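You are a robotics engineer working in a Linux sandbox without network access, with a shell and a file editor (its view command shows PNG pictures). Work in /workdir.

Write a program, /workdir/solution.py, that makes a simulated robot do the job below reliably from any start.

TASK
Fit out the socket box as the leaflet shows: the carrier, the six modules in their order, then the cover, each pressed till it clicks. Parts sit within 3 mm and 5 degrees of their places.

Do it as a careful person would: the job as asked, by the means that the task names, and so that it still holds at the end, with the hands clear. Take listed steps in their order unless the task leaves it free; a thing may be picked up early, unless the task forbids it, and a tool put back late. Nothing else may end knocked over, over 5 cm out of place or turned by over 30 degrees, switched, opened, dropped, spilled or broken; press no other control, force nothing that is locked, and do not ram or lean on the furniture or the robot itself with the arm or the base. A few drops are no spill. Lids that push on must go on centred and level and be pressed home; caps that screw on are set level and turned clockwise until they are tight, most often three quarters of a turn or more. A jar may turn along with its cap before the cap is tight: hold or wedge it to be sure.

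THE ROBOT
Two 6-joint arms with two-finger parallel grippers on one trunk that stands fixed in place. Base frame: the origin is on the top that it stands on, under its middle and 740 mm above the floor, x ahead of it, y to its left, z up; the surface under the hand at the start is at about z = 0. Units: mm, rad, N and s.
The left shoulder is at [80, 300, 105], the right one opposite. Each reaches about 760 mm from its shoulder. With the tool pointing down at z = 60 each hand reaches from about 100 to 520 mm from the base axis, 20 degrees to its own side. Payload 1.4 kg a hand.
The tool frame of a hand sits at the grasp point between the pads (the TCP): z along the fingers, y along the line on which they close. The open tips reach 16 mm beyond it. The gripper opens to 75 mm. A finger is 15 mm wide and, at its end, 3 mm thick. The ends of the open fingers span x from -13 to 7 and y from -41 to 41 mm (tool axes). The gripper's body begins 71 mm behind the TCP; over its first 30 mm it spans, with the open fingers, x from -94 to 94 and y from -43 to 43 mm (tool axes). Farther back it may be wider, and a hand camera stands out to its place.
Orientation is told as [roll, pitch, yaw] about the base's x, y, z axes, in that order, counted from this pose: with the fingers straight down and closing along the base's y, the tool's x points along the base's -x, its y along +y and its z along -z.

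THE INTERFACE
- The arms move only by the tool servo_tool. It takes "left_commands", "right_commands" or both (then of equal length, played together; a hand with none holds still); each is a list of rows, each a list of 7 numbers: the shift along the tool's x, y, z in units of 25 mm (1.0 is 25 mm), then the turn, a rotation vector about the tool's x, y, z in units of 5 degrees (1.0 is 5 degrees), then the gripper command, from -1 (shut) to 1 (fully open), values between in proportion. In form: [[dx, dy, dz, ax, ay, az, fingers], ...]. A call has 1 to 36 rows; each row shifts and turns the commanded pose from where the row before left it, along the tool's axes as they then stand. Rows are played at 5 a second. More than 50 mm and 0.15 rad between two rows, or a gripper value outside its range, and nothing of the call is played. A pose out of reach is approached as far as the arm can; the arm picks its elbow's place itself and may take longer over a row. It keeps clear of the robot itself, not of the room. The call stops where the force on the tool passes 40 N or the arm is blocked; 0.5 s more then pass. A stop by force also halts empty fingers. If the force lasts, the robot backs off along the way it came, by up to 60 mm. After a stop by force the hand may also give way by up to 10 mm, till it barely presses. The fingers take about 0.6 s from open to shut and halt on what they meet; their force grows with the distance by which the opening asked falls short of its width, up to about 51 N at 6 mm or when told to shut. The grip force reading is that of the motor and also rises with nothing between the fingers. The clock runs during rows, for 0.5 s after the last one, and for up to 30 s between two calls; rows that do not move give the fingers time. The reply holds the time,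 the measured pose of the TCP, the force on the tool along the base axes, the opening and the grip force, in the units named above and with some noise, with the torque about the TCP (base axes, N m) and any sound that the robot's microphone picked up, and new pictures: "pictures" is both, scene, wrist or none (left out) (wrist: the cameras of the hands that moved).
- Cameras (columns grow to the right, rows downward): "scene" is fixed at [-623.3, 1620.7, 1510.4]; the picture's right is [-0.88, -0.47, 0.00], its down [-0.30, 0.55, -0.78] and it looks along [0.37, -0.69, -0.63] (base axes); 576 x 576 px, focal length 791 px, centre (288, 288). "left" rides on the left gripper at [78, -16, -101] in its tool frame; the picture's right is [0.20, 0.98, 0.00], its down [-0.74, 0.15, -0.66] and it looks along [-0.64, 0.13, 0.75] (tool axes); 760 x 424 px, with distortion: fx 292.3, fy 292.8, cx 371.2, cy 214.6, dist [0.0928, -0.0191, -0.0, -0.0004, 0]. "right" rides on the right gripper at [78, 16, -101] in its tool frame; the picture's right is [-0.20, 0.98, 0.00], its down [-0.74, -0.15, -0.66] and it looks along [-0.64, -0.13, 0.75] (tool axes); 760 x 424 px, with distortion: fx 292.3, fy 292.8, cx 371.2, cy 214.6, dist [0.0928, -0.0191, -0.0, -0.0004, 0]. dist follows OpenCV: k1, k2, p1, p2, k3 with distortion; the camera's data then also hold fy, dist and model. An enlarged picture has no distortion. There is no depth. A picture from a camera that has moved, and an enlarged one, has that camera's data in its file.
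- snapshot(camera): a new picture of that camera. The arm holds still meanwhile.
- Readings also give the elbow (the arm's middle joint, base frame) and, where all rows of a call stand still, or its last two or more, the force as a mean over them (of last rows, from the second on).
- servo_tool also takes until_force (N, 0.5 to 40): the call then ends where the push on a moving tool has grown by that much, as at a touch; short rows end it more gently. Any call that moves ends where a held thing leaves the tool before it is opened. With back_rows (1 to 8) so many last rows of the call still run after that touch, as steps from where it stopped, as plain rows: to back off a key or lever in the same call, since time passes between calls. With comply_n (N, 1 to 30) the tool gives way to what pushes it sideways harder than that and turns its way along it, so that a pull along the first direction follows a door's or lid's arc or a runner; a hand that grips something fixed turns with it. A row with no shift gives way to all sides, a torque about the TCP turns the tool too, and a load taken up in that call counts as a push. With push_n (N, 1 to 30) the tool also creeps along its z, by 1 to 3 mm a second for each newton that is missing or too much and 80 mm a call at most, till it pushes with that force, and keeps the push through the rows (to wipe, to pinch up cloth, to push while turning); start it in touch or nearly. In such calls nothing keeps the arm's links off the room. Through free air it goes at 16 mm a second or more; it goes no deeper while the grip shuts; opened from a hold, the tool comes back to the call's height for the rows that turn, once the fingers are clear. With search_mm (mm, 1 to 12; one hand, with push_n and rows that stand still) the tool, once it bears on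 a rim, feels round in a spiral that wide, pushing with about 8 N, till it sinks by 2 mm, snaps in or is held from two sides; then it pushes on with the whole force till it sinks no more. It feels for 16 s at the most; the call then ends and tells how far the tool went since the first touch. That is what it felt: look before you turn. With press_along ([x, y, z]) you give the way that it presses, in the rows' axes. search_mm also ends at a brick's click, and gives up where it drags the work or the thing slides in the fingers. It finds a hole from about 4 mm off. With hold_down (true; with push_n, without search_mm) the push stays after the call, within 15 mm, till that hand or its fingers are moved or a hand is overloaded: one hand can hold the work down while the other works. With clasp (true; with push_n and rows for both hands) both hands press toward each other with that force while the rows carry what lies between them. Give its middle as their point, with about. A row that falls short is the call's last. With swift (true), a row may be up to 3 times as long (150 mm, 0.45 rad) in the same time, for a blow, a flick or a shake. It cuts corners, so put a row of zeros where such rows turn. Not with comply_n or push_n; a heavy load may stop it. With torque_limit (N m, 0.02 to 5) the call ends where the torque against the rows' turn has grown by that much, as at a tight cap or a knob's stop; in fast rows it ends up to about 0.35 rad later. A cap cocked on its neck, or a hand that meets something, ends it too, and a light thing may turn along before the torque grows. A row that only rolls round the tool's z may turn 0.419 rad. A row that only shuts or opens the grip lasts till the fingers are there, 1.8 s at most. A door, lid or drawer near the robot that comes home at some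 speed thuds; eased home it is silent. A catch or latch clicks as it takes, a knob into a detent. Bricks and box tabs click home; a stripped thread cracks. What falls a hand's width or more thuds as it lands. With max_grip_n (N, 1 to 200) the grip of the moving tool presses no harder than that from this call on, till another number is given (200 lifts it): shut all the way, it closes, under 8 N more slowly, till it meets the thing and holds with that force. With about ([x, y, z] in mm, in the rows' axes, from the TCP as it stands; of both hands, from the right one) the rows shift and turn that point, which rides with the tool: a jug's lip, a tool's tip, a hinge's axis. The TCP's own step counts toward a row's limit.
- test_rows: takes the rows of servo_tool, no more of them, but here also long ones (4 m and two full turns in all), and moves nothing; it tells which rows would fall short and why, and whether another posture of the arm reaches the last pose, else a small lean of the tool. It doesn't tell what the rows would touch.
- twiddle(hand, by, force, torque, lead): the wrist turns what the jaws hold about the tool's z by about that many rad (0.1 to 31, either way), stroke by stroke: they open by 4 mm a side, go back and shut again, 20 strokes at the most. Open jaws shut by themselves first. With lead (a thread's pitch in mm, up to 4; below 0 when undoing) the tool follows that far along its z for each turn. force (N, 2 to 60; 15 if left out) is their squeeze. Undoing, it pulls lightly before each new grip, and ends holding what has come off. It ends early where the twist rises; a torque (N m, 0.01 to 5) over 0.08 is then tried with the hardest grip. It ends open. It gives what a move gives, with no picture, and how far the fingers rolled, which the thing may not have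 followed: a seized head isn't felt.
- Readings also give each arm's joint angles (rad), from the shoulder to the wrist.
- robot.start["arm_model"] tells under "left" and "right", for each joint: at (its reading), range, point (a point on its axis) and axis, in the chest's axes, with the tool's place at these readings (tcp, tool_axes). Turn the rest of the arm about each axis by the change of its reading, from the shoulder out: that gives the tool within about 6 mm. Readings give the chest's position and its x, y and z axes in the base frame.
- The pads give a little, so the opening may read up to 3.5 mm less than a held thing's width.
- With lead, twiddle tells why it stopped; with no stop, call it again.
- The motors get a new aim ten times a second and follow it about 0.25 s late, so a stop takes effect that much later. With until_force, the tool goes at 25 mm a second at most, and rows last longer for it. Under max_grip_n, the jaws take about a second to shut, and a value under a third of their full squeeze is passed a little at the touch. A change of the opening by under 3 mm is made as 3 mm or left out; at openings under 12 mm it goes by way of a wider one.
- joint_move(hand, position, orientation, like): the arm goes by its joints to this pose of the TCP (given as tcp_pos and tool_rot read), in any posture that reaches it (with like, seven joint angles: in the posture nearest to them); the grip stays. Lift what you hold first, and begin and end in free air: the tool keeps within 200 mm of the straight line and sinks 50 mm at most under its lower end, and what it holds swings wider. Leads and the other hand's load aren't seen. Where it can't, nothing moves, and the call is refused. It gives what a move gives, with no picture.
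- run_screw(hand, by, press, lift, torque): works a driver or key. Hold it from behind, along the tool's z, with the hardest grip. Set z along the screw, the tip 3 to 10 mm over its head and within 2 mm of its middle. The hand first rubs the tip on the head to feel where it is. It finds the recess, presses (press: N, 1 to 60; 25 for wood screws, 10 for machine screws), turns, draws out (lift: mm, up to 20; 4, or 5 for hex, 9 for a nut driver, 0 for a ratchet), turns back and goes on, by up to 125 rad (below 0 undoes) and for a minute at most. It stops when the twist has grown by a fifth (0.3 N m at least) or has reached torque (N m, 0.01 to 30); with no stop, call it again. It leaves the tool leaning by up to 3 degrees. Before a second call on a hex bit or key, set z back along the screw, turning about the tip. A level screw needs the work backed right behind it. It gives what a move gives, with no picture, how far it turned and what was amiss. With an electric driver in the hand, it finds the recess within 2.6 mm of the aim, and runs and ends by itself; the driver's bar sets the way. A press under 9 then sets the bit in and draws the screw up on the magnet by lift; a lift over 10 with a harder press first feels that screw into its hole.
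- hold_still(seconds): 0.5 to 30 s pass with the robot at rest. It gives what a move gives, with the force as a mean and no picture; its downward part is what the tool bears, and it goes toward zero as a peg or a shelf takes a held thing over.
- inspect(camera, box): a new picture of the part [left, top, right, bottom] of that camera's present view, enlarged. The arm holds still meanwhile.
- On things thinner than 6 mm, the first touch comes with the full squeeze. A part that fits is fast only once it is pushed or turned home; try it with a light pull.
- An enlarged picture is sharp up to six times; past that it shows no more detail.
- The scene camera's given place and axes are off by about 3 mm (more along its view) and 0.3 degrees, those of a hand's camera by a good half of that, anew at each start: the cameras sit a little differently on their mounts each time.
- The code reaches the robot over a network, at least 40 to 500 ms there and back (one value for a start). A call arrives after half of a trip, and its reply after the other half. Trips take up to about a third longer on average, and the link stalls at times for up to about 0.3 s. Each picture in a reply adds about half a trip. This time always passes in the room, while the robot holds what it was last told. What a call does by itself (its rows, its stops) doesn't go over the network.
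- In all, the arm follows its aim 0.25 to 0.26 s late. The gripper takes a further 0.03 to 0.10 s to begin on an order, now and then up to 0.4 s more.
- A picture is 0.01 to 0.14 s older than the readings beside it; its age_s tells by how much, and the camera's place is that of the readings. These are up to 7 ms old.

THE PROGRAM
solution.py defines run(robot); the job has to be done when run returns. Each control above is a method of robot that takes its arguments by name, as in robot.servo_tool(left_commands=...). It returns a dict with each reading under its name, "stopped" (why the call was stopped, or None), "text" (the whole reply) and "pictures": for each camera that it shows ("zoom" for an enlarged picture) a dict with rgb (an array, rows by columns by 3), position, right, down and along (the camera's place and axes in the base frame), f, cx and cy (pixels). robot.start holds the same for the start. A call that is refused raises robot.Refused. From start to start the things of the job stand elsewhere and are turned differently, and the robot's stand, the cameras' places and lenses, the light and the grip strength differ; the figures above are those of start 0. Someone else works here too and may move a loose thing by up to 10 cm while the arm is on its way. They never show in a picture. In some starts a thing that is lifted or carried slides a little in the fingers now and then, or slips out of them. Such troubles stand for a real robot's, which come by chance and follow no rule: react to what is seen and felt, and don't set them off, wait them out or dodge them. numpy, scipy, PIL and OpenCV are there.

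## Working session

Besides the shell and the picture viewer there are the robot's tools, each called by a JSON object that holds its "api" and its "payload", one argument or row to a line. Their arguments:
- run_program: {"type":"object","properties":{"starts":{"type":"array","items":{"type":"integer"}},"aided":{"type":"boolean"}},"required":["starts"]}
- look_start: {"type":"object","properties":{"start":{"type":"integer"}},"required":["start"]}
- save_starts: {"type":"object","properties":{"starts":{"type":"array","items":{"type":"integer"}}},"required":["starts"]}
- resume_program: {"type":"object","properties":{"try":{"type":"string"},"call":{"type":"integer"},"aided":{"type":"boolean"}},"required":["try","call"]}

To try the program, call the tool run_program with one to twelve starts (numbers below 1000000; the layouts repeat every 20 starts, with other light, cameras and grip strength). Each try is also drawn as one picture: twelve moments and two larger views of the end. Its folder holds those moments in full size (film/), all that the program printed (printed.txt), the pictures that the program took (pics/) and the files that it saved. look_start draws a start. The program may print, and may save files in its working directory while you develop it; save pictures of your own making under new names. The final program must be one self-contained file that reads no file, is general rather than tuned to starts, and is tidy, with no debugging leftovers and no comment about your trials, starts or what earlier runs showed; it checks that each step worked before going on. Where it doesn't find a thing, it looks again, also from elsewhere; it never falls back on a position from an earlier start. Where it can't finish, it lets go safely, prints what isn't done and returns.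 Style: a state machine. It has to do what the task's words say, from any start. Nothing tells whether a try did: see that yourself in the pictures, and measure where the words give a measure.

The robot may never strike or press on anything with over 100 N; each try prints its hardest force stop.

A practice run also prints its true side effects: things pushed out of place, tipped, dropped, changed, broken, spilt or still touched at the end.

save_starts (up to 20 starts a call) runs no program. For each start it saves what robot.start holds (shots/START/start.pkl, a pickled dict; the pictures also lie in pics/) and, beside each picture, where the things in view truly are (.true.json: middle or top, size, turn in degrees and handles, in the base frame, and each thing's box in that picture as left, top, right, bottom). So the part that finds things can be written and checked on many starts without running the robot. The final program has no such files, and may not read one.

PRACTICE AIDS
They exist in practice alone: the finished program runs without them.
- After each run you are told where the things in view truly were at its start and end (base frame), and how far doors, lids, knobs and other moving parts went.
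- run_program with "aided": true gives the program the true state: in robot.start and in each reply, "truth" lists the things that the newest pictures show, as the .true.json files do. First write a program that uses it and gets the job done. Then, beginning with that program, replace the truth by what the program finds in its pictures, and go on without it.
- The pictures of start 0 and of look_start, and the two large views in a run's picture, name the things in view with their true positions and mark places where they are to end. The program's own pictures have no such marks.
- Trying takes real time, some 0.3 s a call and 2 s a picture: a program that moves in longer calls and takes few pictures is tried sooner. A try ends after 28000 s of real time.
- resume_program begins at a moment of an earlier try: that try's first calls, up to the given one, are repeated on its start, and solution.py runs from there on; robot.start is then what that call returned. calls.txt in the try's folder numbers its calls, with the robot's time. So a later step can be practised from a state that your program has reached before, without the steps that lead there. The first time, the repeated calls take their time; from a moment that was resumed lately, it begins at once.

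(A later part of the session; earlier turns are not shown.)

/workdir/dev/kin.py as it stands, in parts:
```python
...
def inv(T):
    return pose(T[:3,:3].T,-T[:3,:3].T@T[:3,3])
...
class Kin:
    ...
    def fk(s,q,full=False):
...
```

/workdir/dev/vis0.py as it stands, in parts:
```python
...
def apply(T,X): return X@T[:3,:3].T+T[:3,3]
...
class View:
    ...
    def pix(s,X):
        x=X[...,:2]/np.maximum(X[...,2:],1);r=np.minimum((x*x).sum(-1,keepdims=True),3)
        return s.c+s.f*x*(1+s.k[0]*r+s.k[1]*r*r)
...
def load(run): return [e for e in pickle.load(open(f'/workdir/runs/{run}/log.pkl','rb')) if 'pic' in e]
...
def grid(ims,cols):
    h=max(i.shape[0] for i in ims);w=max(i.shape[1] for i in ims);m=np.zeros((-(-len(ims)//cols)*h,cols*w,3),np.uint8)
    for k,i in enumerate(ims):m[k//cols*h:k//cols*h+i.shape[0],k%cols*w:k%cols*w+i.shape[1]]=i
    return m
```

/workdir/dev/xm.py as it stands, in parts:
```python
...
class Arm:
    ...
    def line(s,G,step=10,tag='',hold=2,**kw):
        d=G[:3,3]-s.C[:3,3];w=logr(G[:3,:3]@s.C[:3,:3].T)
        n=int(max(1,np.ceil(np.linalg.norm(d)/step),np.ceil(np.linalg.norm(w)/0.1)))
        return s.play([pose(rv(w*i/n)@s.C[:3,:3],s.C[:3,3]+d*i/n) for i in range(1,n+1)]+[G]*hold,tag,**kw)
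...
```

```bash
cd /workdir; ls; ls dev; ls runs; cat build.sh; cat dev/guard.py; cat dev/kin.py; cat dev/xm.py
```

```text
build.sh
dev
mont.py
pics
runs
shots
solution.py
start0
tools_view.py
bund.py
dump.py
e1.py
e2.py
e3.py
e4.py
e5.py
guard.py
kin.py
vis0.py
xm.py
002_start1
003_start15
004_start15
005_start15
006_start15
007_start15
008_start0
008_start1
008_start11
008_start12
008_start13
008_start19
008_start2
008_start6
008_start7
008_start9
009_start13
#!/bin/bash
cd /workdir/dev; cat guard.py "$@" > ../solution.py
import faulthandler as _fh, os as _os
_os.environ['OMP_NUM_THREADS']=_os.environ['OPENBLAS_NUM_THREADS']='1'
_fh.dump_traceback_later(600,exit=True)
import numpy as np, cv2
from scipy.spatial.transform import Rotation as Rot
DOWN=np.diag([-1.,1,-1])
def rv(v): return cv2.Rodrigues(np.asarray(v,float))[0]
def logr(R): return Rot.from_matrix(R).as_rotvec()
def pose(R=np.eye(3),p=(0,0,0)):
    T=np.eye(4);T[:3,:3]=R;T[:3,3]=p;return T
def inv(T):
    return pose(T[:3,:3].T,-T[:3,:3].T@T[:3,3])
def rpy2R(r): return Rot.from_euler('xyz',r).as_matrix()@DOWN
def R2rpy(R): return Rot.from_matrix(R@DOWN).as_euler('xyz')
J=[0,1,3,4,5,6]
class Kin:
    def __init__(s,start,side):
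        m=start['arm_model'][side]
        c=np.array(start['chest position'])
        s.at=np.array(m['at'])[J];s.rng=np.array(m['range'])[J]
        s.pt=np.array(m['point'])[J]+c;s.ax=np.array(m['axis'])[J]
        s.ax/=np.linalg.norm(s.ax,axis=1)[:,None]
        A=np.array(m['tool_axes']).T
        u,_,vt=np.linalg.svd(A)
        s.T0=pose(u@vt,np.array(m['tcp'])+c)
    def fk(s,q,full=False):
        T=np.eye(4);P=[];A=[]
        for i in range(6):
            P.append(T[:3,:3]@s.pt[i]+T[:3,3]);A.append(T[:3,:3]@s.ax[i])
            R=rv(s.ax[i]*(q[i]-s.at[i]))
            T=T@pose(R,s.pt[i]-R@s.pt[i])
        T=T@s.T0
        if full: return T,np.array(P),np.array(A)
        return T
    def ik(s,G,q,m=0.03,it=40):
        q=np.array(q,float)
        for k in range(it):
            T,P,A=s.fk(q,True)
            e=np.r_[G[:3,3]-T[:3,3],200*logr(G[:3,:3]@T[:3,:3].T)]
            if np.linalg.norm(e)<0.05:break
            Jm=np.vstack([np.cross(A,T[:3,3]-P).T,200*A.T])
            d=np.linalg.solve(Jm.T@Jm+25*np.eye(6),Jm.T@e)
            d*=min(1,0.5/np.abs(d).max())
            q=np.clip(q+d,s.rng[:,0]+m,s.rng[:,1]-m)
        return q,np.linalg.norm(e)
import pickle,time
np.set_printoptions(precision=3,suppress=True,linewidth=170)
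LOG=[]
class Arm:
    def __init__(s,robot,side):
        s.r=robot;s.side=side;s.k=Kin(robot.start,side);s.grip=1.;s.read(robot.start)
        s.C=s.T.copy();s.qc=s.q.copy()
    def read(s,r):
        s.last=r
        s.q=np.array(r[s.side+'_joint angles'])[J]
        s.T=pose(rpy2R(r[s.side+'_tool_rot']),r[s.side+'_tcp_pos'])
        s.F=np.r_[r.get(s.side+'_mean force',r[s.side+'_wrist_force']),r[s.side+'_wrist_torque']]
        s.w=r[s.side+'_gripper_width']
    def sync(s,G):
        r=s.r.joint_move(hand=s.side,position=list(G[:3,3]),orientation=list(R2rpy(G[:3,:3])))
        s.C=G.copy();s.qc=s.k.ik(G,np.array(r[s.side+'_joint angles'])[J])[0];s.read(r);s.play([G,G])
    def play(s,Ts,tag='',**kw):
        for i in range(0,len(Ts),36):
            rows=[]
            for G in Ts[i:i+36]:
                D=inv(s.C)@G
                rows.append([*(D[:3,3]/25),*(np.degrees(logr(D[:3,:3]))/5),s.grip]);s.C=G.copy()
            r=s.r.servo_tool(**{s.side+'_commands':[[float(x) for x in w] for w in rows]},**kw)
            s.read(r);s.qc=s.k.ik(s.C,s.q,m=0)[0]
            if r['stopped']:print('STOP',r['stopped']);break
        LOG.append(dict(side=s.side,tag=tag,q=s.q,qc=s.qc,T=s.T,C=s.C,F=s.F,w=s.w,t=r['time']))
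        return r
    def goq(s,q,tag='',hold=2,**kw):
        n=1
        for _ in range(80):
            Ts=[s.k.fk(s.qc+(q-s.qc)*i/n) for i in range(n+1)]
            Ts[0]=s.C
            if all(np.linalg.norm(a[:3,3]-b[:3,3])<35 and np.linalg.norm(logr(a[:3,:3].T@b[:3,:3]))<0.13 for a,b in zip(Ts,Ts[1:])):break
            n+=1
        return s.play(Ts[1:]+[Ts[-1]]*hold,tag,**kw)
    def solve(s,G):
        for q0 in [s.qc,s.k.at,[0,.5,1,1,1.57,1.5],[0,.5,1,1,1.57,-1.5]]:
            q,e=s.k.ik(G,q0)
            if e<1:return q
        return None
    def go(s,G,tag='',**kw):
        q=s.solve(G)
        if q is None: print('unreachable',tag,G[:3,3]);return None
        return s.goq(q,tag,**kw)
    def line(s,G,step=10,tag='',hold=2,**kw):
        d=G[:3,3]-s.C[:3,3];w=logr(G[:3,:3]@s.C[:3,:3].T)
        n=int(max(1,np.ceil(np.linalg.norm(d)/step),np.ceil(np.linalg.norm(w)/0.1)))
        return s.play([pose(rv(w*i/n)@s.C[:3,:3],s.C[:3,3]+d*i/n) for i in range(1,n+1)]+[G]*hold,tag,**kw)
    def note(s,r,key,tag):
        p=dict(r['pictures'][key]);p['rgb']=cv2.imencode('.png',p['rgb'])[1]
        LOG.append(dict(side=s.side,tag=tag,pic=p,kind=key,q=s.q,qc=s.qc,T=s.T,F=s.F,w=s.w,truth=r.get('truth')))
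        return r['pictures'][key]
    def snap(s,tag=''):
        return s.note(s.r.snapshot(camera=s.side),s.side,tag)
    def zoom(s,box,tag='',cam=None):
        return s.note(s.r.inspect(camera=cam or s.side,box=[int(b) for b in box]),'zoom',tag)
def Rz(a):return rv([0,0,np.radians(a)])
def Ry(a):return rv([0,np.radians(a),0])
def Rx(a):return rv([np.radians(a),0,0])
def proj(p,X):
    d=np.atleast_2d(X)-p['position'];z=d@p['along'];x=d@p['right']/z;y=d@p['down']/z
    if 'dist' in p:
        r2=x*x+y*y;k=1+p['dist'][0]*r2+p['dist'][1]*r2*r2;x=x*k;y=y*k
    return np.c_[p['cx']+p['f']*x,p['cy']+p.get('fy',p['f'])*y]
def save():pickle.dump(LOG,open('log.pkl','wb'))
def zoomat(A,p,X,size,tag):
    u=proj(p,np.array(X,float))[0];dist=(np.array(X)-p['position'])@p['along']
    h=max(size/dist*p['f']/2,36);w=h*760/424
    H,W=p['rgb'].shape[:2]
    if W==H:w=h=max(h,48)
    if not(0<u[0]<W and 0<u[1]<H):print('out of view',tag);return
    c=np.clip(u,[w,h],[W-w,H-h])
    return A.zoom([c[0]-w,c[1]-h,c[0]+w,c[1]+h],tag,cam='scene' if W==H else None)
def aim(A,X,yaw,dist=170,lean=20,tilt=0):
    # tool down, thing seen 'lean' deg off vertical
    R=Rz(yaw)@Ry(tilt)@DOWN
    d=R@np.array([-np.sin(np.radians(lean)),0,np.cos(np.radians(lean))])
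    cam=np.array(X)-d*dist
    return pose(R,cam-R@np.array([78,16 if A.side=='right' else -16,-101]))
```

```bash
cd /workdir; cat dev/vis0.py; cat dev/bund.py; cat dev/dump.py; cat dev/e5.py; cat mont.py
```

```text
import numpy as np,cv2,pickle
from kin import *
def apply(T,X): return X@T[:3,:3].T+T[:3,3]
def twist(x): return pose(rv(x[3:]),x[:3])
class Shape:
    def __init__(s): s.solids=[];s.lines=[]
    def solid(s,a,b,z0,z1,x=0,y=0,a0=None,b0=None):
        a0=a if a0 is None else a0;b0=b if b0 is None else b0
        ka=(a-a0)/(z1-z0);kb=(b-b0)/(z1-z0)
        s.solids.append([[1,0,-ka,x+a0-ka*z0],[-1,0,-ka,-x+a0-ka*z0],[0,1,-kb,y+b0-kb*z0],[0,-1,-kb,-y+b0-kb*z0],[0,0,1,z1],[0,0,-1,-z0]])
    def rect(s,a,b,z,x=0,y=0):
        c=[np.array([x+i*a,y+j*b,z]) for i,j in((1,1),(-1,1),(-1,-1),(1,-1))]
        s.lines+=[(c[i],c[i-1]) for i in range(4)];return c
    def posts(s,a,b,z0,z1,x=0,a0=None,b0=None):
        a0=a if a0 is None else a0;b0=b if b0 is None else b0
        s.lines+=[(np.array([x+i*a0,j*b0,z0]),np.array([x+i*a,j*b,z1])) for i in(1,-1) for j in(1,-1)]
    def block(s,a,b,z0,z1,x=0,foot=True):
        s.solid(a,b,z0,z1,x);s.rect(a,b,z1,x);s.posts(a,b,z0,z1,x)
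        if foot:s.rect(a,b,z0,x)
    def ring(s,a,b,ai,bi,z0,z1):
        for k in(1,-1):
            s.solid(a,(b-bi)/2,z0,z1,0,k*(b+bi)/2);s.solid((a-ai)/2,b,z0,z1,k*(a+ai)/2)
    def done(s,step=3,counts=None):
        P=[];D=[];I=[];s.counts=counts or [max(1,int(np.linalg.norm(b-a)/step)) for a,b in s.lines]
        for i,((a,b),n) in enumerate(zip(s.lines,s.counts)):
            P+=[a+(b-a)*(k+.5)/n for k in range(n)];D+=[(b-a)/np.linalg.norm(b-a)]*n;I+=[i]*n
        s.P=np.array(P);s.D=np.array(D);s.I=np.array(I);s.H=np.array(s.solids,float);return s
def hidden(H,P,eye,gap=0.25):
    d=eye-P;d/=np.linalg.norm(d,axis=1)[:,None]
    N=H[:,:,:3];num=(H[:,:,3]-0.02)[None]-np.einsum('sfk,nk->nsf',N,P);den=np.einsum('sfk,nk->nsf',N,d)
    den=np.where(np.abs(den)<1e-9,1e-9,den);t=num/den
    lo=np.where(den<0,t,-1e9).max(2);hi=np.where(den>0,t,1e9).min(2)
    return (hi>np.maximum(lo,0)+gap).any(1)
class View:
    def __init__(s,p):
        s.rgb=p['rgb'] if p['rgb'].ndim==3 else cv2.imdecode(p['rgb'],1)
        s.f=np.array([p['f'],p.get('fy',p['f'])]);s.c=np.array([p['cx'],p['cy']])-.5;s.k=p.get('dist',[0,0])
        u,_,vt=np.linalg.svd(np.c_[p['right'],p['down'],p['along']])
        s.T=pose(u@vt,p['position'])
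        s.lin=cv2.GaussianBlur(s.rgb.astype(np.float32),(0,0),0.7);s.img=np.log(s.lin+20);s.mask=None
    def pix(s,X):
        x=X[...,:2]/np.maximum(X[...,2:],1);r=np.minimum((x*x).sum(-1,keepdims=True),3)
        return s.c+s.f*x*(1+s.k[0]*r+s.k[1]*r*r)
    def ray(s,u):
        x0=(np.asarray(u,float)-s.c)/s.f;x=x0
        for _ in range(8):
            r=(x*x).sum(-1,keepdims=True);x=x0/(1+s.k[0]*r+s.k[1]*r*r)
        return np.concatenate([x,np.ones_like(x[...,:1])],-1)
def edges(v,m,X,sig):
    """X: object in camera. sig px"""
    P=apply(X,m.P);u=v.pix(P);h,w=v.img.shape[:2]
    ok=(P[:,2]>20)&(u[:,0]>3)&(u[:,0]<w-4)&(u[:,1]>3)&(u[:,1]<h-4)
    if v.mask is not None: ok[ok]=~v.mask[u[ok,1].astype(int),u[ok,0].astype(int)]
    ok[ok]=~hidden(m.H,m.P[ok],inv(X)[:3,3])
    i=np.nonzero(ok)[0];u=u[i]
    t=v.pix(apply(X,m.P[i]+m.D[i]))-u;tl=np.linalg.norm(t,axis=1)[:,None];n=np.c_[-t[:,1],t[:,0]]/tl
    R=int(2.5*sig+2);S=np.arange(-R,R+1.)
    G=u[:,None,None]+S[None,:,None,None]*n[:,None,None]+np.linspace(-1.2,1.2,5)[None,None,:,None]*t[:,None,None]
    G=G.reshape(len(i),-1,2).astype(np.float32)
    pr=cv2.remap(v.lin,G,None,cv2.INTER_LINEAR,borderMode=cv2.BORDER_REPLICATE).reshape(len(i),len(S),5,3).mean(2)
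    g=np.linalg.norm(pr[:,2:]-pr[:,:-2],axis=2)/2;S=S[1:-1]
    pk=np.zeros_like(g,bool);pk[:,1:-1]=(g[:,1:-1]>=g[:,2:])&(g[:,1:-1]>g[:,:-2])
    gn=g/(pr[:,1:-1].mean(2)+20);st=gn/(gn+0.05)*(gn>0.008)
    sc=np.where(pk,st*np.exp(-S**2/(2*sig**2)),0);j=np.clip(sc.argmax(1),1,len(S)-2);r=np.arange(len(i))
    a,b,c=g[r,j-1],g[r,j],g[r,j+1];d=S[j]+np.clip(0.5*(a-c)/np.minimum(a-2*b+c,-1e-6),-.5,.5)
    return i,u+d[:,None]*n,n,np.where(sc[r,j]>0,st[r,j],0),d
def fit(v,m,X,sigs,prior=(30,30,30,.2,.2,.2)):
    X0=X.copy();ctr=m.P.mean(0)
    for sig in sigs:
        i,tg,n,w,d=edges(v,m,X,sig)
        for it in range(3):
            f=lambda X:((v.pix(apply(X,m.P[i]))-tg)*n).sum(1)
            r=f(X);Jm=np.array([(f(X@twist(np.eye(6)[k]*e))-r)/e for k,e in enumerate([.01]*3+[1e-4]*3)]).T
            ww=w/(1+(r/(0.5*sig))**2)/(0.5*sig)**2*.3
            D=inv(X0)@X;e0=np.r_[D[:3,3],logr(D[:3,:3])];Pm=1/np.array(prior)**2
            X=X@twist(-np.linalg.solve(Jm.T@(Jm*ww[:,None])+np.diag(Pm),Jm.T@(ww*r)+Pm*e0))
    i,tg,n,w,d=edges(v,m,X,sigs[-1])
    return X,float((w*np.exp(-d**2/(2*sigs[-1]**2))).mean())
def draw(v,m,X,sc=1,im=None,col=(0,255,0)):
    if im is None: im=cv2.resize(v.rgb[:,:,::-1],None,fx=sc,fy=sc,interpolation=cv2.INTER_CUBIC)
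    ok=~hidden(m.H,m.P,inv(X)[:3,3])
    for p,d in zip(m.P[ok],m.D[ok]):
        P=apply(X,np.array([p-d*.7,p+d*.7]))
        if P[0,2]<20:continue
        a,b=(v.pix(P)+.5)*sc-.5
        cv2.line(im,tuple((a*16).astype(int)),tuple((b*16).astype(int)),col,1,cv2.LINE_AA,4)
    return im
def load(run): return [e for e in pickle.load(open(f'/workdir/runs/{run}/log.pkl','rb')) if 'pic' in e]
def loadpng(f):
    import json
    p=json.load(open(f[:-4]+'.json'));p['rgb']=cv2.imread(f)[:,:,::-1].copy();return View(p)
def Rz(a):return rv([0,0,np.radians(a)])
def Ry(a):return rv([0,np.radians(a),0])
np.set_printoptions(precision=2,suppress=True,linewidth=170)
def grid(ims,cols):
    h=max(i.shape[0] for i in ims);w=max(i.shape[1] for i in ims);m=np.zeros((-(-len(ims)//cols)*h,cols*w,3),np.uint8)
    for k,i in enumerate(ims):m[k//cols*h:k//cols*h+i.shape[0],k%cols*w:k%cols*w+i.shape[1]]=i
    return m
from vis0 import *
def bundle(make,D,free,obs,sigs,prior=(30,30,30,.2,.2,.2)):
    """obs: list of [view,X]"""
    D=dict(D)
    for sig in sigs:
        m=make(D).done();ms=[]
        for k in free:
            ms.append(make({**D,k:D[k]+.01}).done(counts=m.counts))
        n=len(free);A=np.eye(n)*0.3;b=np.zeros(n);tot=[]
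        keep=[]
        for o in obs:
            v,X=o
            s=sig*max(1,(v.f[0]/X[2,3]/2)**.5)
            X,sc=fit(v,m,X,[s,s],prior);o[1]=X;tot.append(sc)
            i,tg,nn,w,d=edges(v,m,X,s)
            f=lambda X,m:((v.pix(apply(X,m.P[i]))-tg)*nn).sum(1)
            r=f(X,m);Jp=np.array([(f(X@twist(np.eye(6)[k]*e),m)-r)/e for k,e in enumerate([.01]*3+[1e-4]*3)]).T
            Jd=np.array([(f(X,mm)-r)/.01 for mm in ms]).T
            ww=np.sqrt(w/(1+(r/(.7*s))**2))/s
            Jp*=ww[:,None];Jd*=ww[:,None];r=r*ww
            Jp=np.vstack([Jp,np.diag(1/np.array(prior))]);Jd=np.vstack([Jd,np.zeros((6,n))]);r=np.r_[r,np.zeros(6)]
            Q,_=np.linalg.qr(Jp);Jd-=Q@(Q.T@Jd);r=r-Q@(Q.T@r)
            A+=Jd.T@Jd;b+=Jd.T@r
        dx=-np.linalg.solve(A,b)
        for k,x in zip(free,dx):D[k]+=x
    sd=np.sqrt(np.diag(np.linalg.inv(A)))
    print(' '.join(f'{k}={D[k]:.2f}({e:.2f})' for k,e in zip(free,sd)),'scores',np.array(tot))
    return D
def multi(v,m,X,sigs,n=12,sp=6,sr=.04,seed=0):
    rng=np.random.default_rng(seed);best=None
    for k in range(n):
        X1=X@twist(rng.normal(size=6)*([sp]*3+[sr]*3)*(k>0))
        r=fit(v,m,X1,sigs)
        if best is None or r[1]>best[1]:best=r
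    return best
def fingermask(v,side):
    h,w=v.rgb.shape[:2]
    if v.f[0]<300:
        pl=np.array([(130,424),(130,375),(225,255),(285,178),(305,178),(318,335),(385,335),(385,365),(485,365),(445,150),(468,148),(560,225),(655,305),(610,424)])
        if side=='left':pl=np.c_[745-pl[:,0],pl[:,1]]
        m=np.zeros((h,w),np.uint8);cv2.fillPoly(m,[pl],1);v.mask=m>0
    return v
def boxm(D):
    s=Shape();s.block(140,60,0,D['zb'],foot=False)
    s.ring(D['a'],D['b'],D['ai'],D['bi'],D['zb'],58)
    s.rect(D['a'],D['b'],58);s.rect(D['ai'],D['bi'],58);s.rect(D['a'],D['b'],D['zb']);s.posts(D['a'],D['b'],D['zb'],58)
    for y in(D['y1'],D['y2'],-D['y1'],-D['y2']):s.lines.append((np.array([-D['ai'],y,D['zr']]),np.array([D['ai'],y,D['zr']])))
    s.rect(D['la'],D['lb'],D['zb'],0,D['ly'])
    return s
import glob,json
LAY=[0,1,2,6,7,9,11,12,13,19]
def truth(s):
    T={}
    for c in('scene','left','right'):
        for t in json.load(open(f'/workdir/shots/{s%20}/pics/000_{c}.true.json'))['things']:
            n=t['name'];T[n.split()[-1] if n in('socket box','socket strip leaflet') else n.split()[1]+'board' if 'board' in n else n.split()[0]]=t
    return T
def szooms(s): return dict(zip(['box','carrier','cover','board','leaflet'],sorted(glob.glob(f'/workdir/runs/008_start{s}/pics/*zoom.png'))))
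def slide(v,m,X,rng=16,step=2):
    # best image-plane shift by edge energy
    best=None;z=X[2,3]/v.f[0]
    g=sum(cv2.Sobel(v.img,-1,*d)**2 for d in((1,0),(0,1))).sum(2)**.5/8;g=g/(g+.05)
    ok=~hidden(m.H,m.P,inv(X)[:3,3]);u=v.pix(apply(X,m.P[ok]));h,w=g.shape
    n=int(rng/z)
    for dx in range(-n,n+1,step):
        for dy in range(-n,n+1,step):
            s=g[np.clip(u[:,1]+dy,0,h-1).astype(int),np.clip(u[:,0]+dx,0,w-1).astype(int)].mean()
            if best is None or s>best[0]:best=(s,dx,dy)
    X=X.copy();X[:2,3]+=np.array(best[1:])*z;return X
TIGHT=(3,3,3,.003,.003,.01)
def omap(v,blur=1.5,eps=.03):
    gx=cv2.Sobel(v.img,-1,1,0)/8;gy=cv2.Sobel(v.img,-1,0,1)/8
    a=(gx*gx).sum(2);b=(gy*gy).sum(2);c=(gx*gy).sum(2)
    o=np.dstack([a-b,2*c])/(a+b+eps**2)[:,:,None]
    if v.mask is not None:o[v.mask]=0
    return cv2.GaussianBlur(o,(0,0),blur)
def slide(v,m,X,rng=16,step=1,o=None,full=False):
    z=X[2,3]/v.f[0];o=omap(v) if o is None else o
    ok=~hidden(m.H,m.P,inv(X)[:3,3])&(apply(X,m.P)[:,2]>30);u=v.pix(apply(X,m.P[ok]));t=v.pix(apply(X,m.P[ok]+m.D[ok]))-u
    a=2*np.arctan2(t[:,0],-t[:,1]);n=int(rng/z);h,w=o.shape[:2]
    O=np.pad(o,((2*n,2*n),(2*n,2*n),(0,0)));S=np.zeros((2*n+1,2*n+1),np.float32)
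    for (x,y),c,s in zip(np.round(u).astype(int),np.cos(a),np.sin(a)):
        if -n<=x<w+n and -n<=y<h+n:
            b=O[y+n:y+3*n+1,x+n:x+3*n+1];S+=b[...,0]*c+b[...,1]*s
    dy,dx=np.unravel_index(S.argmax(),S.shape)
    r0=X[:3,3]/np.linalg.norm(X[:3,3]);r1=v.ray(v.pix(X[:3,3])+[dx-n,dy-n]);r1/=np.linalg.norm(r1)
    X=pose(rv(np.cross(r0,r1)))@X
    return (X,S.max()/len(u)) if full else X
def carm(D):
    s=Shape();s.ring(D['a'],D['b'],D['ai'],D['bi'],D['zf'],14);s.ring(D['sa'],D['sb'],D['ai'],D['bi'],0,D['zf'])
    s.rect(D['a'],D['b'],14);s.rect(D['a'],D['b'],D['zf']);s.posts(D['a'],D['b'],D['zf'],14);s.rect(D['ai'],D['bi'],14);s.rect(D['ai'],D['bi'],0)
    s.rect(D['sa'],D['sb'],0)
    for k in range(-2,3):
        x=k*D['p'];s.solid(D['r'],D['bi'],D['zr'],D['zt'],x)
        for sx in(1,-1):
            for z in(D['zr'],D['zt']):s.lines.append((np.array([x+sx*D['r'],-D['bi'],z]),np.array([x+sx*D['r'],D['bi'],z])))
    return s
def covm(D):
    s=Shape();s.ring(D['a'],D['b'],D['ai'],D['bi'],D['zf'],19);s.ring(D['a'],D['b'],D['sa'],D['sb'],0,D['zf'])
    s.rect(D['a'],D['b'],19);s.rect(D['a'],D['b'],0);s.posts(D['a'],D['b'],0,19);s.rect(D['ai'],D['bi'],19);s.rect(D['ai'],D['bi'],D['zf']);s.rect(D['sa'],D['sb'],0)
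    return s
def shutmask(v,side):
    pl=np.array([(180,424),(200,320),(270,315),(280,280),(362,160),(385,160),(465,280),(470,380),(540,385),(540,424)])
    if side=='right':pl=np.c_[742-pl[:,0],pl[:,1]]
    k=np.zeros(v.rgb.shape[:2],np.uint8);cv2.fillPoly(k,[pl],1);v.mask=k>0;return v
def info(v,m,X,sig=1):
    i,tg,n,w,d=edges(v,m,X,sig)
    f=lambda X:((v.pix(apply(X,m.P[i]))-tg)*n).sum(1)
    r=f(X);Jm=np.array([(f(X@twist(np.eye(6)[k]*e))-r)/e for k,e in enumerate([.01]*3+[1e-4]*3)]).T
    ww=w/(1+(r/(0.5*sig))**2)/(0.5*sig)**2*.1
    return Jm.T@(Jm*ww[:,None])
BOXD=dict(zb=16.5,a=105,b=30,ai=95.3,bi=24.7,y1=2.1,y2=5,zr=40.6,la=34,lb=8.4,ly=-45.5)
def modm(D):
    s=Shape();s.block(D['ca'],D['cb'],D['zc'],38);s.solid(D['ba'],D['bb'],D['zh'],D['zc']);s.solid(D['ba'],D['bb'],0,D['zh'],a0=D['fa'],b0=D['fb'])
    s.rect(D['ba'],D['bb'],D['zh']);s.posts(D['ba'],D['bb'],D['zh'],D['zc']);s.rect(D['fa'],D['fb'],0);s.posts(D['ba'],D['bb'],0,D['zh'],a0=D['fa'],b0=D['fb'])
    return s
import pickle,sys,cv2,os
run=sys.argv[1]
L=pickle.load(open(f'/workdir/runs/{run}/log.pkl','rb'))
os.makedirs(f'/tmp/{run}',exist_ok=True)
for i,e in enumerate(L):
    if 'pic' in e:
        cv2.imwrite(f"/tmp/{run}/{i:03d}_{e['tag']}_{e['kind']}.png",cv2.imdecode(e['pic']['rgb'],1)[:,:,::-1])
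print(*sorted(os.listdir(f'/tmp/{run}')))
def run(robot):
    L=Arm(robot,'left');R=Arm(robot,'right')
    L.sync(pose(DOWN,[300,300,140]));R.sync(pose(DOWN,[300,-300,140]))
    p=robot.start['pictures']['scene']
    a=np.degrees(np.arctan2(p['along'][1],p['along'][0]))
    for g,yaw in((1,a-90+180),(1,a+180-360+180)):
        yaw=(yaw+90)%180-90
        L.grip=g;L.go(pose(Rz(yaw)@DOWN,[250,250,150]),hold=5)
        zoomat(L,p,L.T[:3,3]-L.T[:3,2]*110,330,'side');zoomat(L,p,L.T[:3,3]-L.T[:3,2]*40,170,'side')
    save()
import sys,cv2,numpy as np
# mont.py out cols scale files...
out=sys.argv[1];cols=int(sys.argv[2]);sc=float(sys.argv[3]);fs=sys.argv[4:]
ims=[cv2.imread(f) for f in fs]
ims=[cv2.resize(i,None,fx=sc,fy=sc,interpolation=cv2.INTER_AREA if sc<1 else cv2.INTER_CUBIC) for i in ims]
H=max(i.shape[0] for i in ims);W=max(i.shape[1] for i in ims)
rows=(len(ims)+cols-1)//cols
m=np.zeros((rows*H,cols*W,3),np.uint8)
for k,i in enumerate(ims):
    cv2.putText(i,fs[k].split('/')[-1][:-4],(3,12),0,0.4,(0,255,255),1)
    m[(k//cols)*H:(k//cols)*H+i.shape[0],(k%cols)*W:(k%cols)*W+i.shape[1]]=i
cv2.imwrite(out,m)
```

```bash
cd /workdir; python3 dev/dump.py 009_start13; python3 mont.py /tmp/m.png 2 1 /tmp/009_start13/*.png; nproc; free -g; python3 -c "import numpy,scipy,cv2;print(numpy.__version__,scipy.__version__,cv2.__version__)"
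```

```text
003_side_zoom.png 004_side_zoom.png 006_side_zoom.png 007_side_zoom.png
2
               total        used        free      shared  buff/cache   available
Mem:               3           0           3           0           0           3
Swap:              0           0           0
2.3.5 1.16.1 4.12.0
```

View /tmp/m.png

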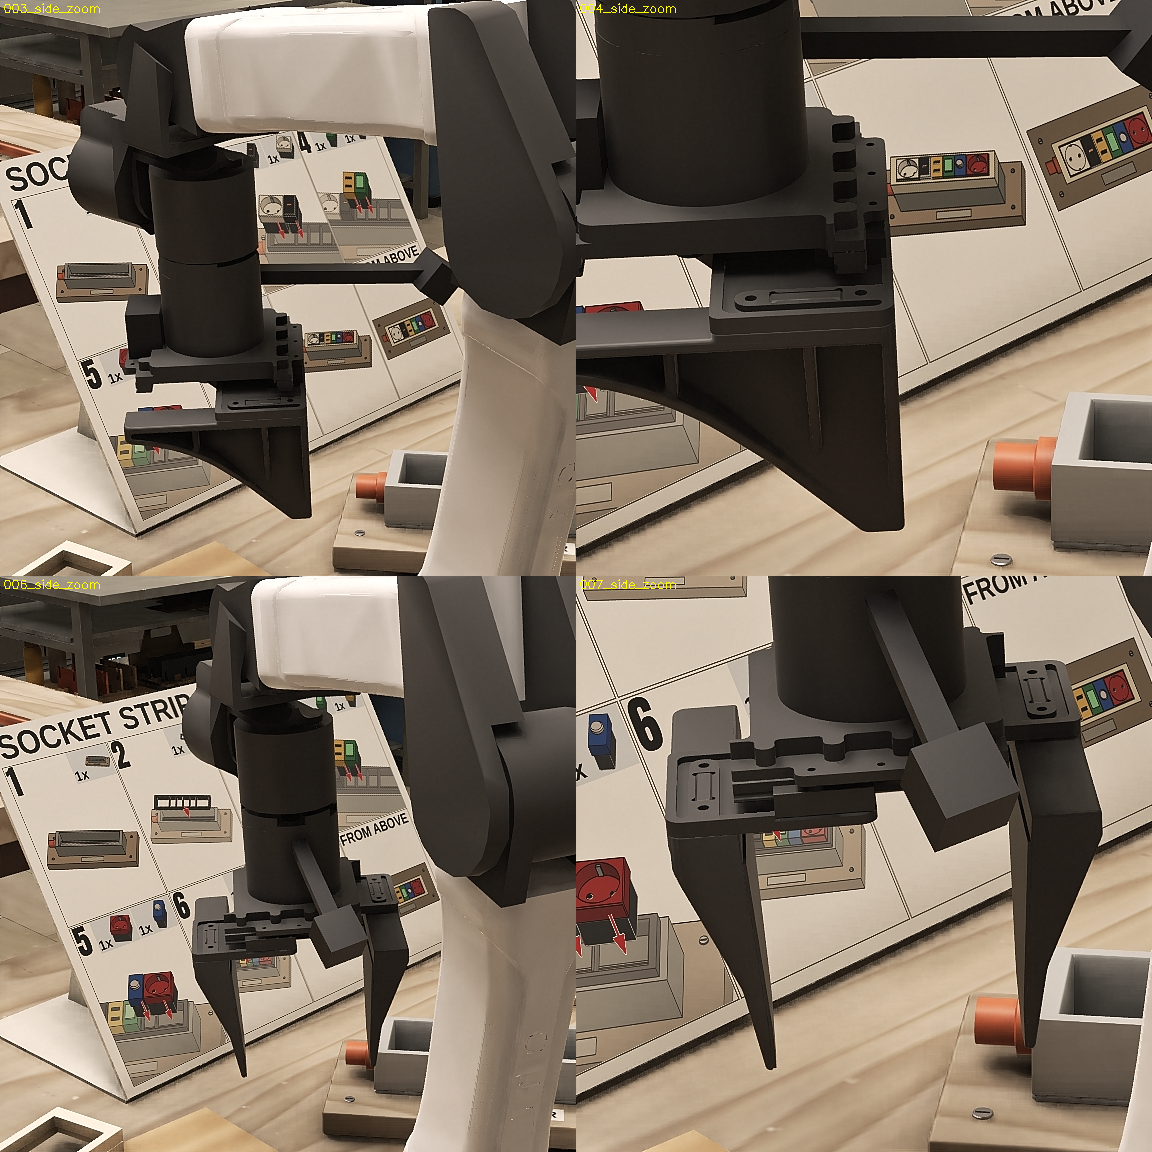

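View /workdir/start0/pics/000_scene.png

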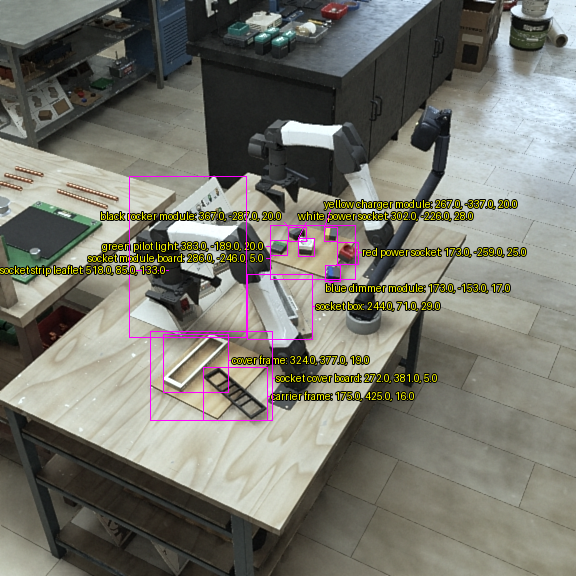

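```bash
cd /workdir/dev; cat > /tmp/g.py <<'E'
import sys;sys.path.insert(0,'/workdir/dev')
from bund import *
import pickle
L=load('009_start13')
st=pickle.load(open('/workdir/shots/13/start.pkl','rb'))
k=Kin(st,'left')
off=np.radians([-1.2,1.3,0.1,-0.5,-3.5,0.9])
ims=[]
for n,e in enumerate(L):
    v=View(e['pic']);T=k.fk(e['q']+off);X=inv(v.T)@T
    print(inv(X)[:3,3])
    im=cv2.resize((255*(v.rgb[:,:,::-1]/255.)**.6).astype(np.uint8),None,fx=1.5,fy=1.5)
    def ln(a,b,c=(0,255,0)):
        p=(v.pix(apply(X,np.array([a,b],float)))+.5)*1.5
        cv2.line(im,tuple(p[0].astype(int)),tuple(p[1].astype(int)),c,1,cv2.LINE_AA)
    ey=np.sign(inv(X)[1,3])
    if n<2:
        for x in range(-120,101,20):ln([x,ey*40,-140],[x,ey*40,20],(0,0,255) if x==0 else (0,255,0))
        for z in range(-140,21,20):ln([-120,ey*40,z],[100,ey*40,z],(0,0,255) if z==0 else (0,255,0))
    else:
        for y in range(-60,61,20):ln([5,y,-140],[5,y,20],(0,0,255) if y==0 else (0,255,0))
        for z in range(-140,21,20):ln([5,-60,z],[5,60,z],(0,0,255) if z==0 else (0,255,0))
    ims.append(im)
cv2.imwrite('/tmp/m.png',grid(ims,2))
E
python3 /tmp/g.py
```

```text
[  37.84  752.08 -417.04]
[  37.84  752.08 -417.04]
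[ 754.41  -18.19 -399.87]
[ 754.41  -18.19 -399.87]
```

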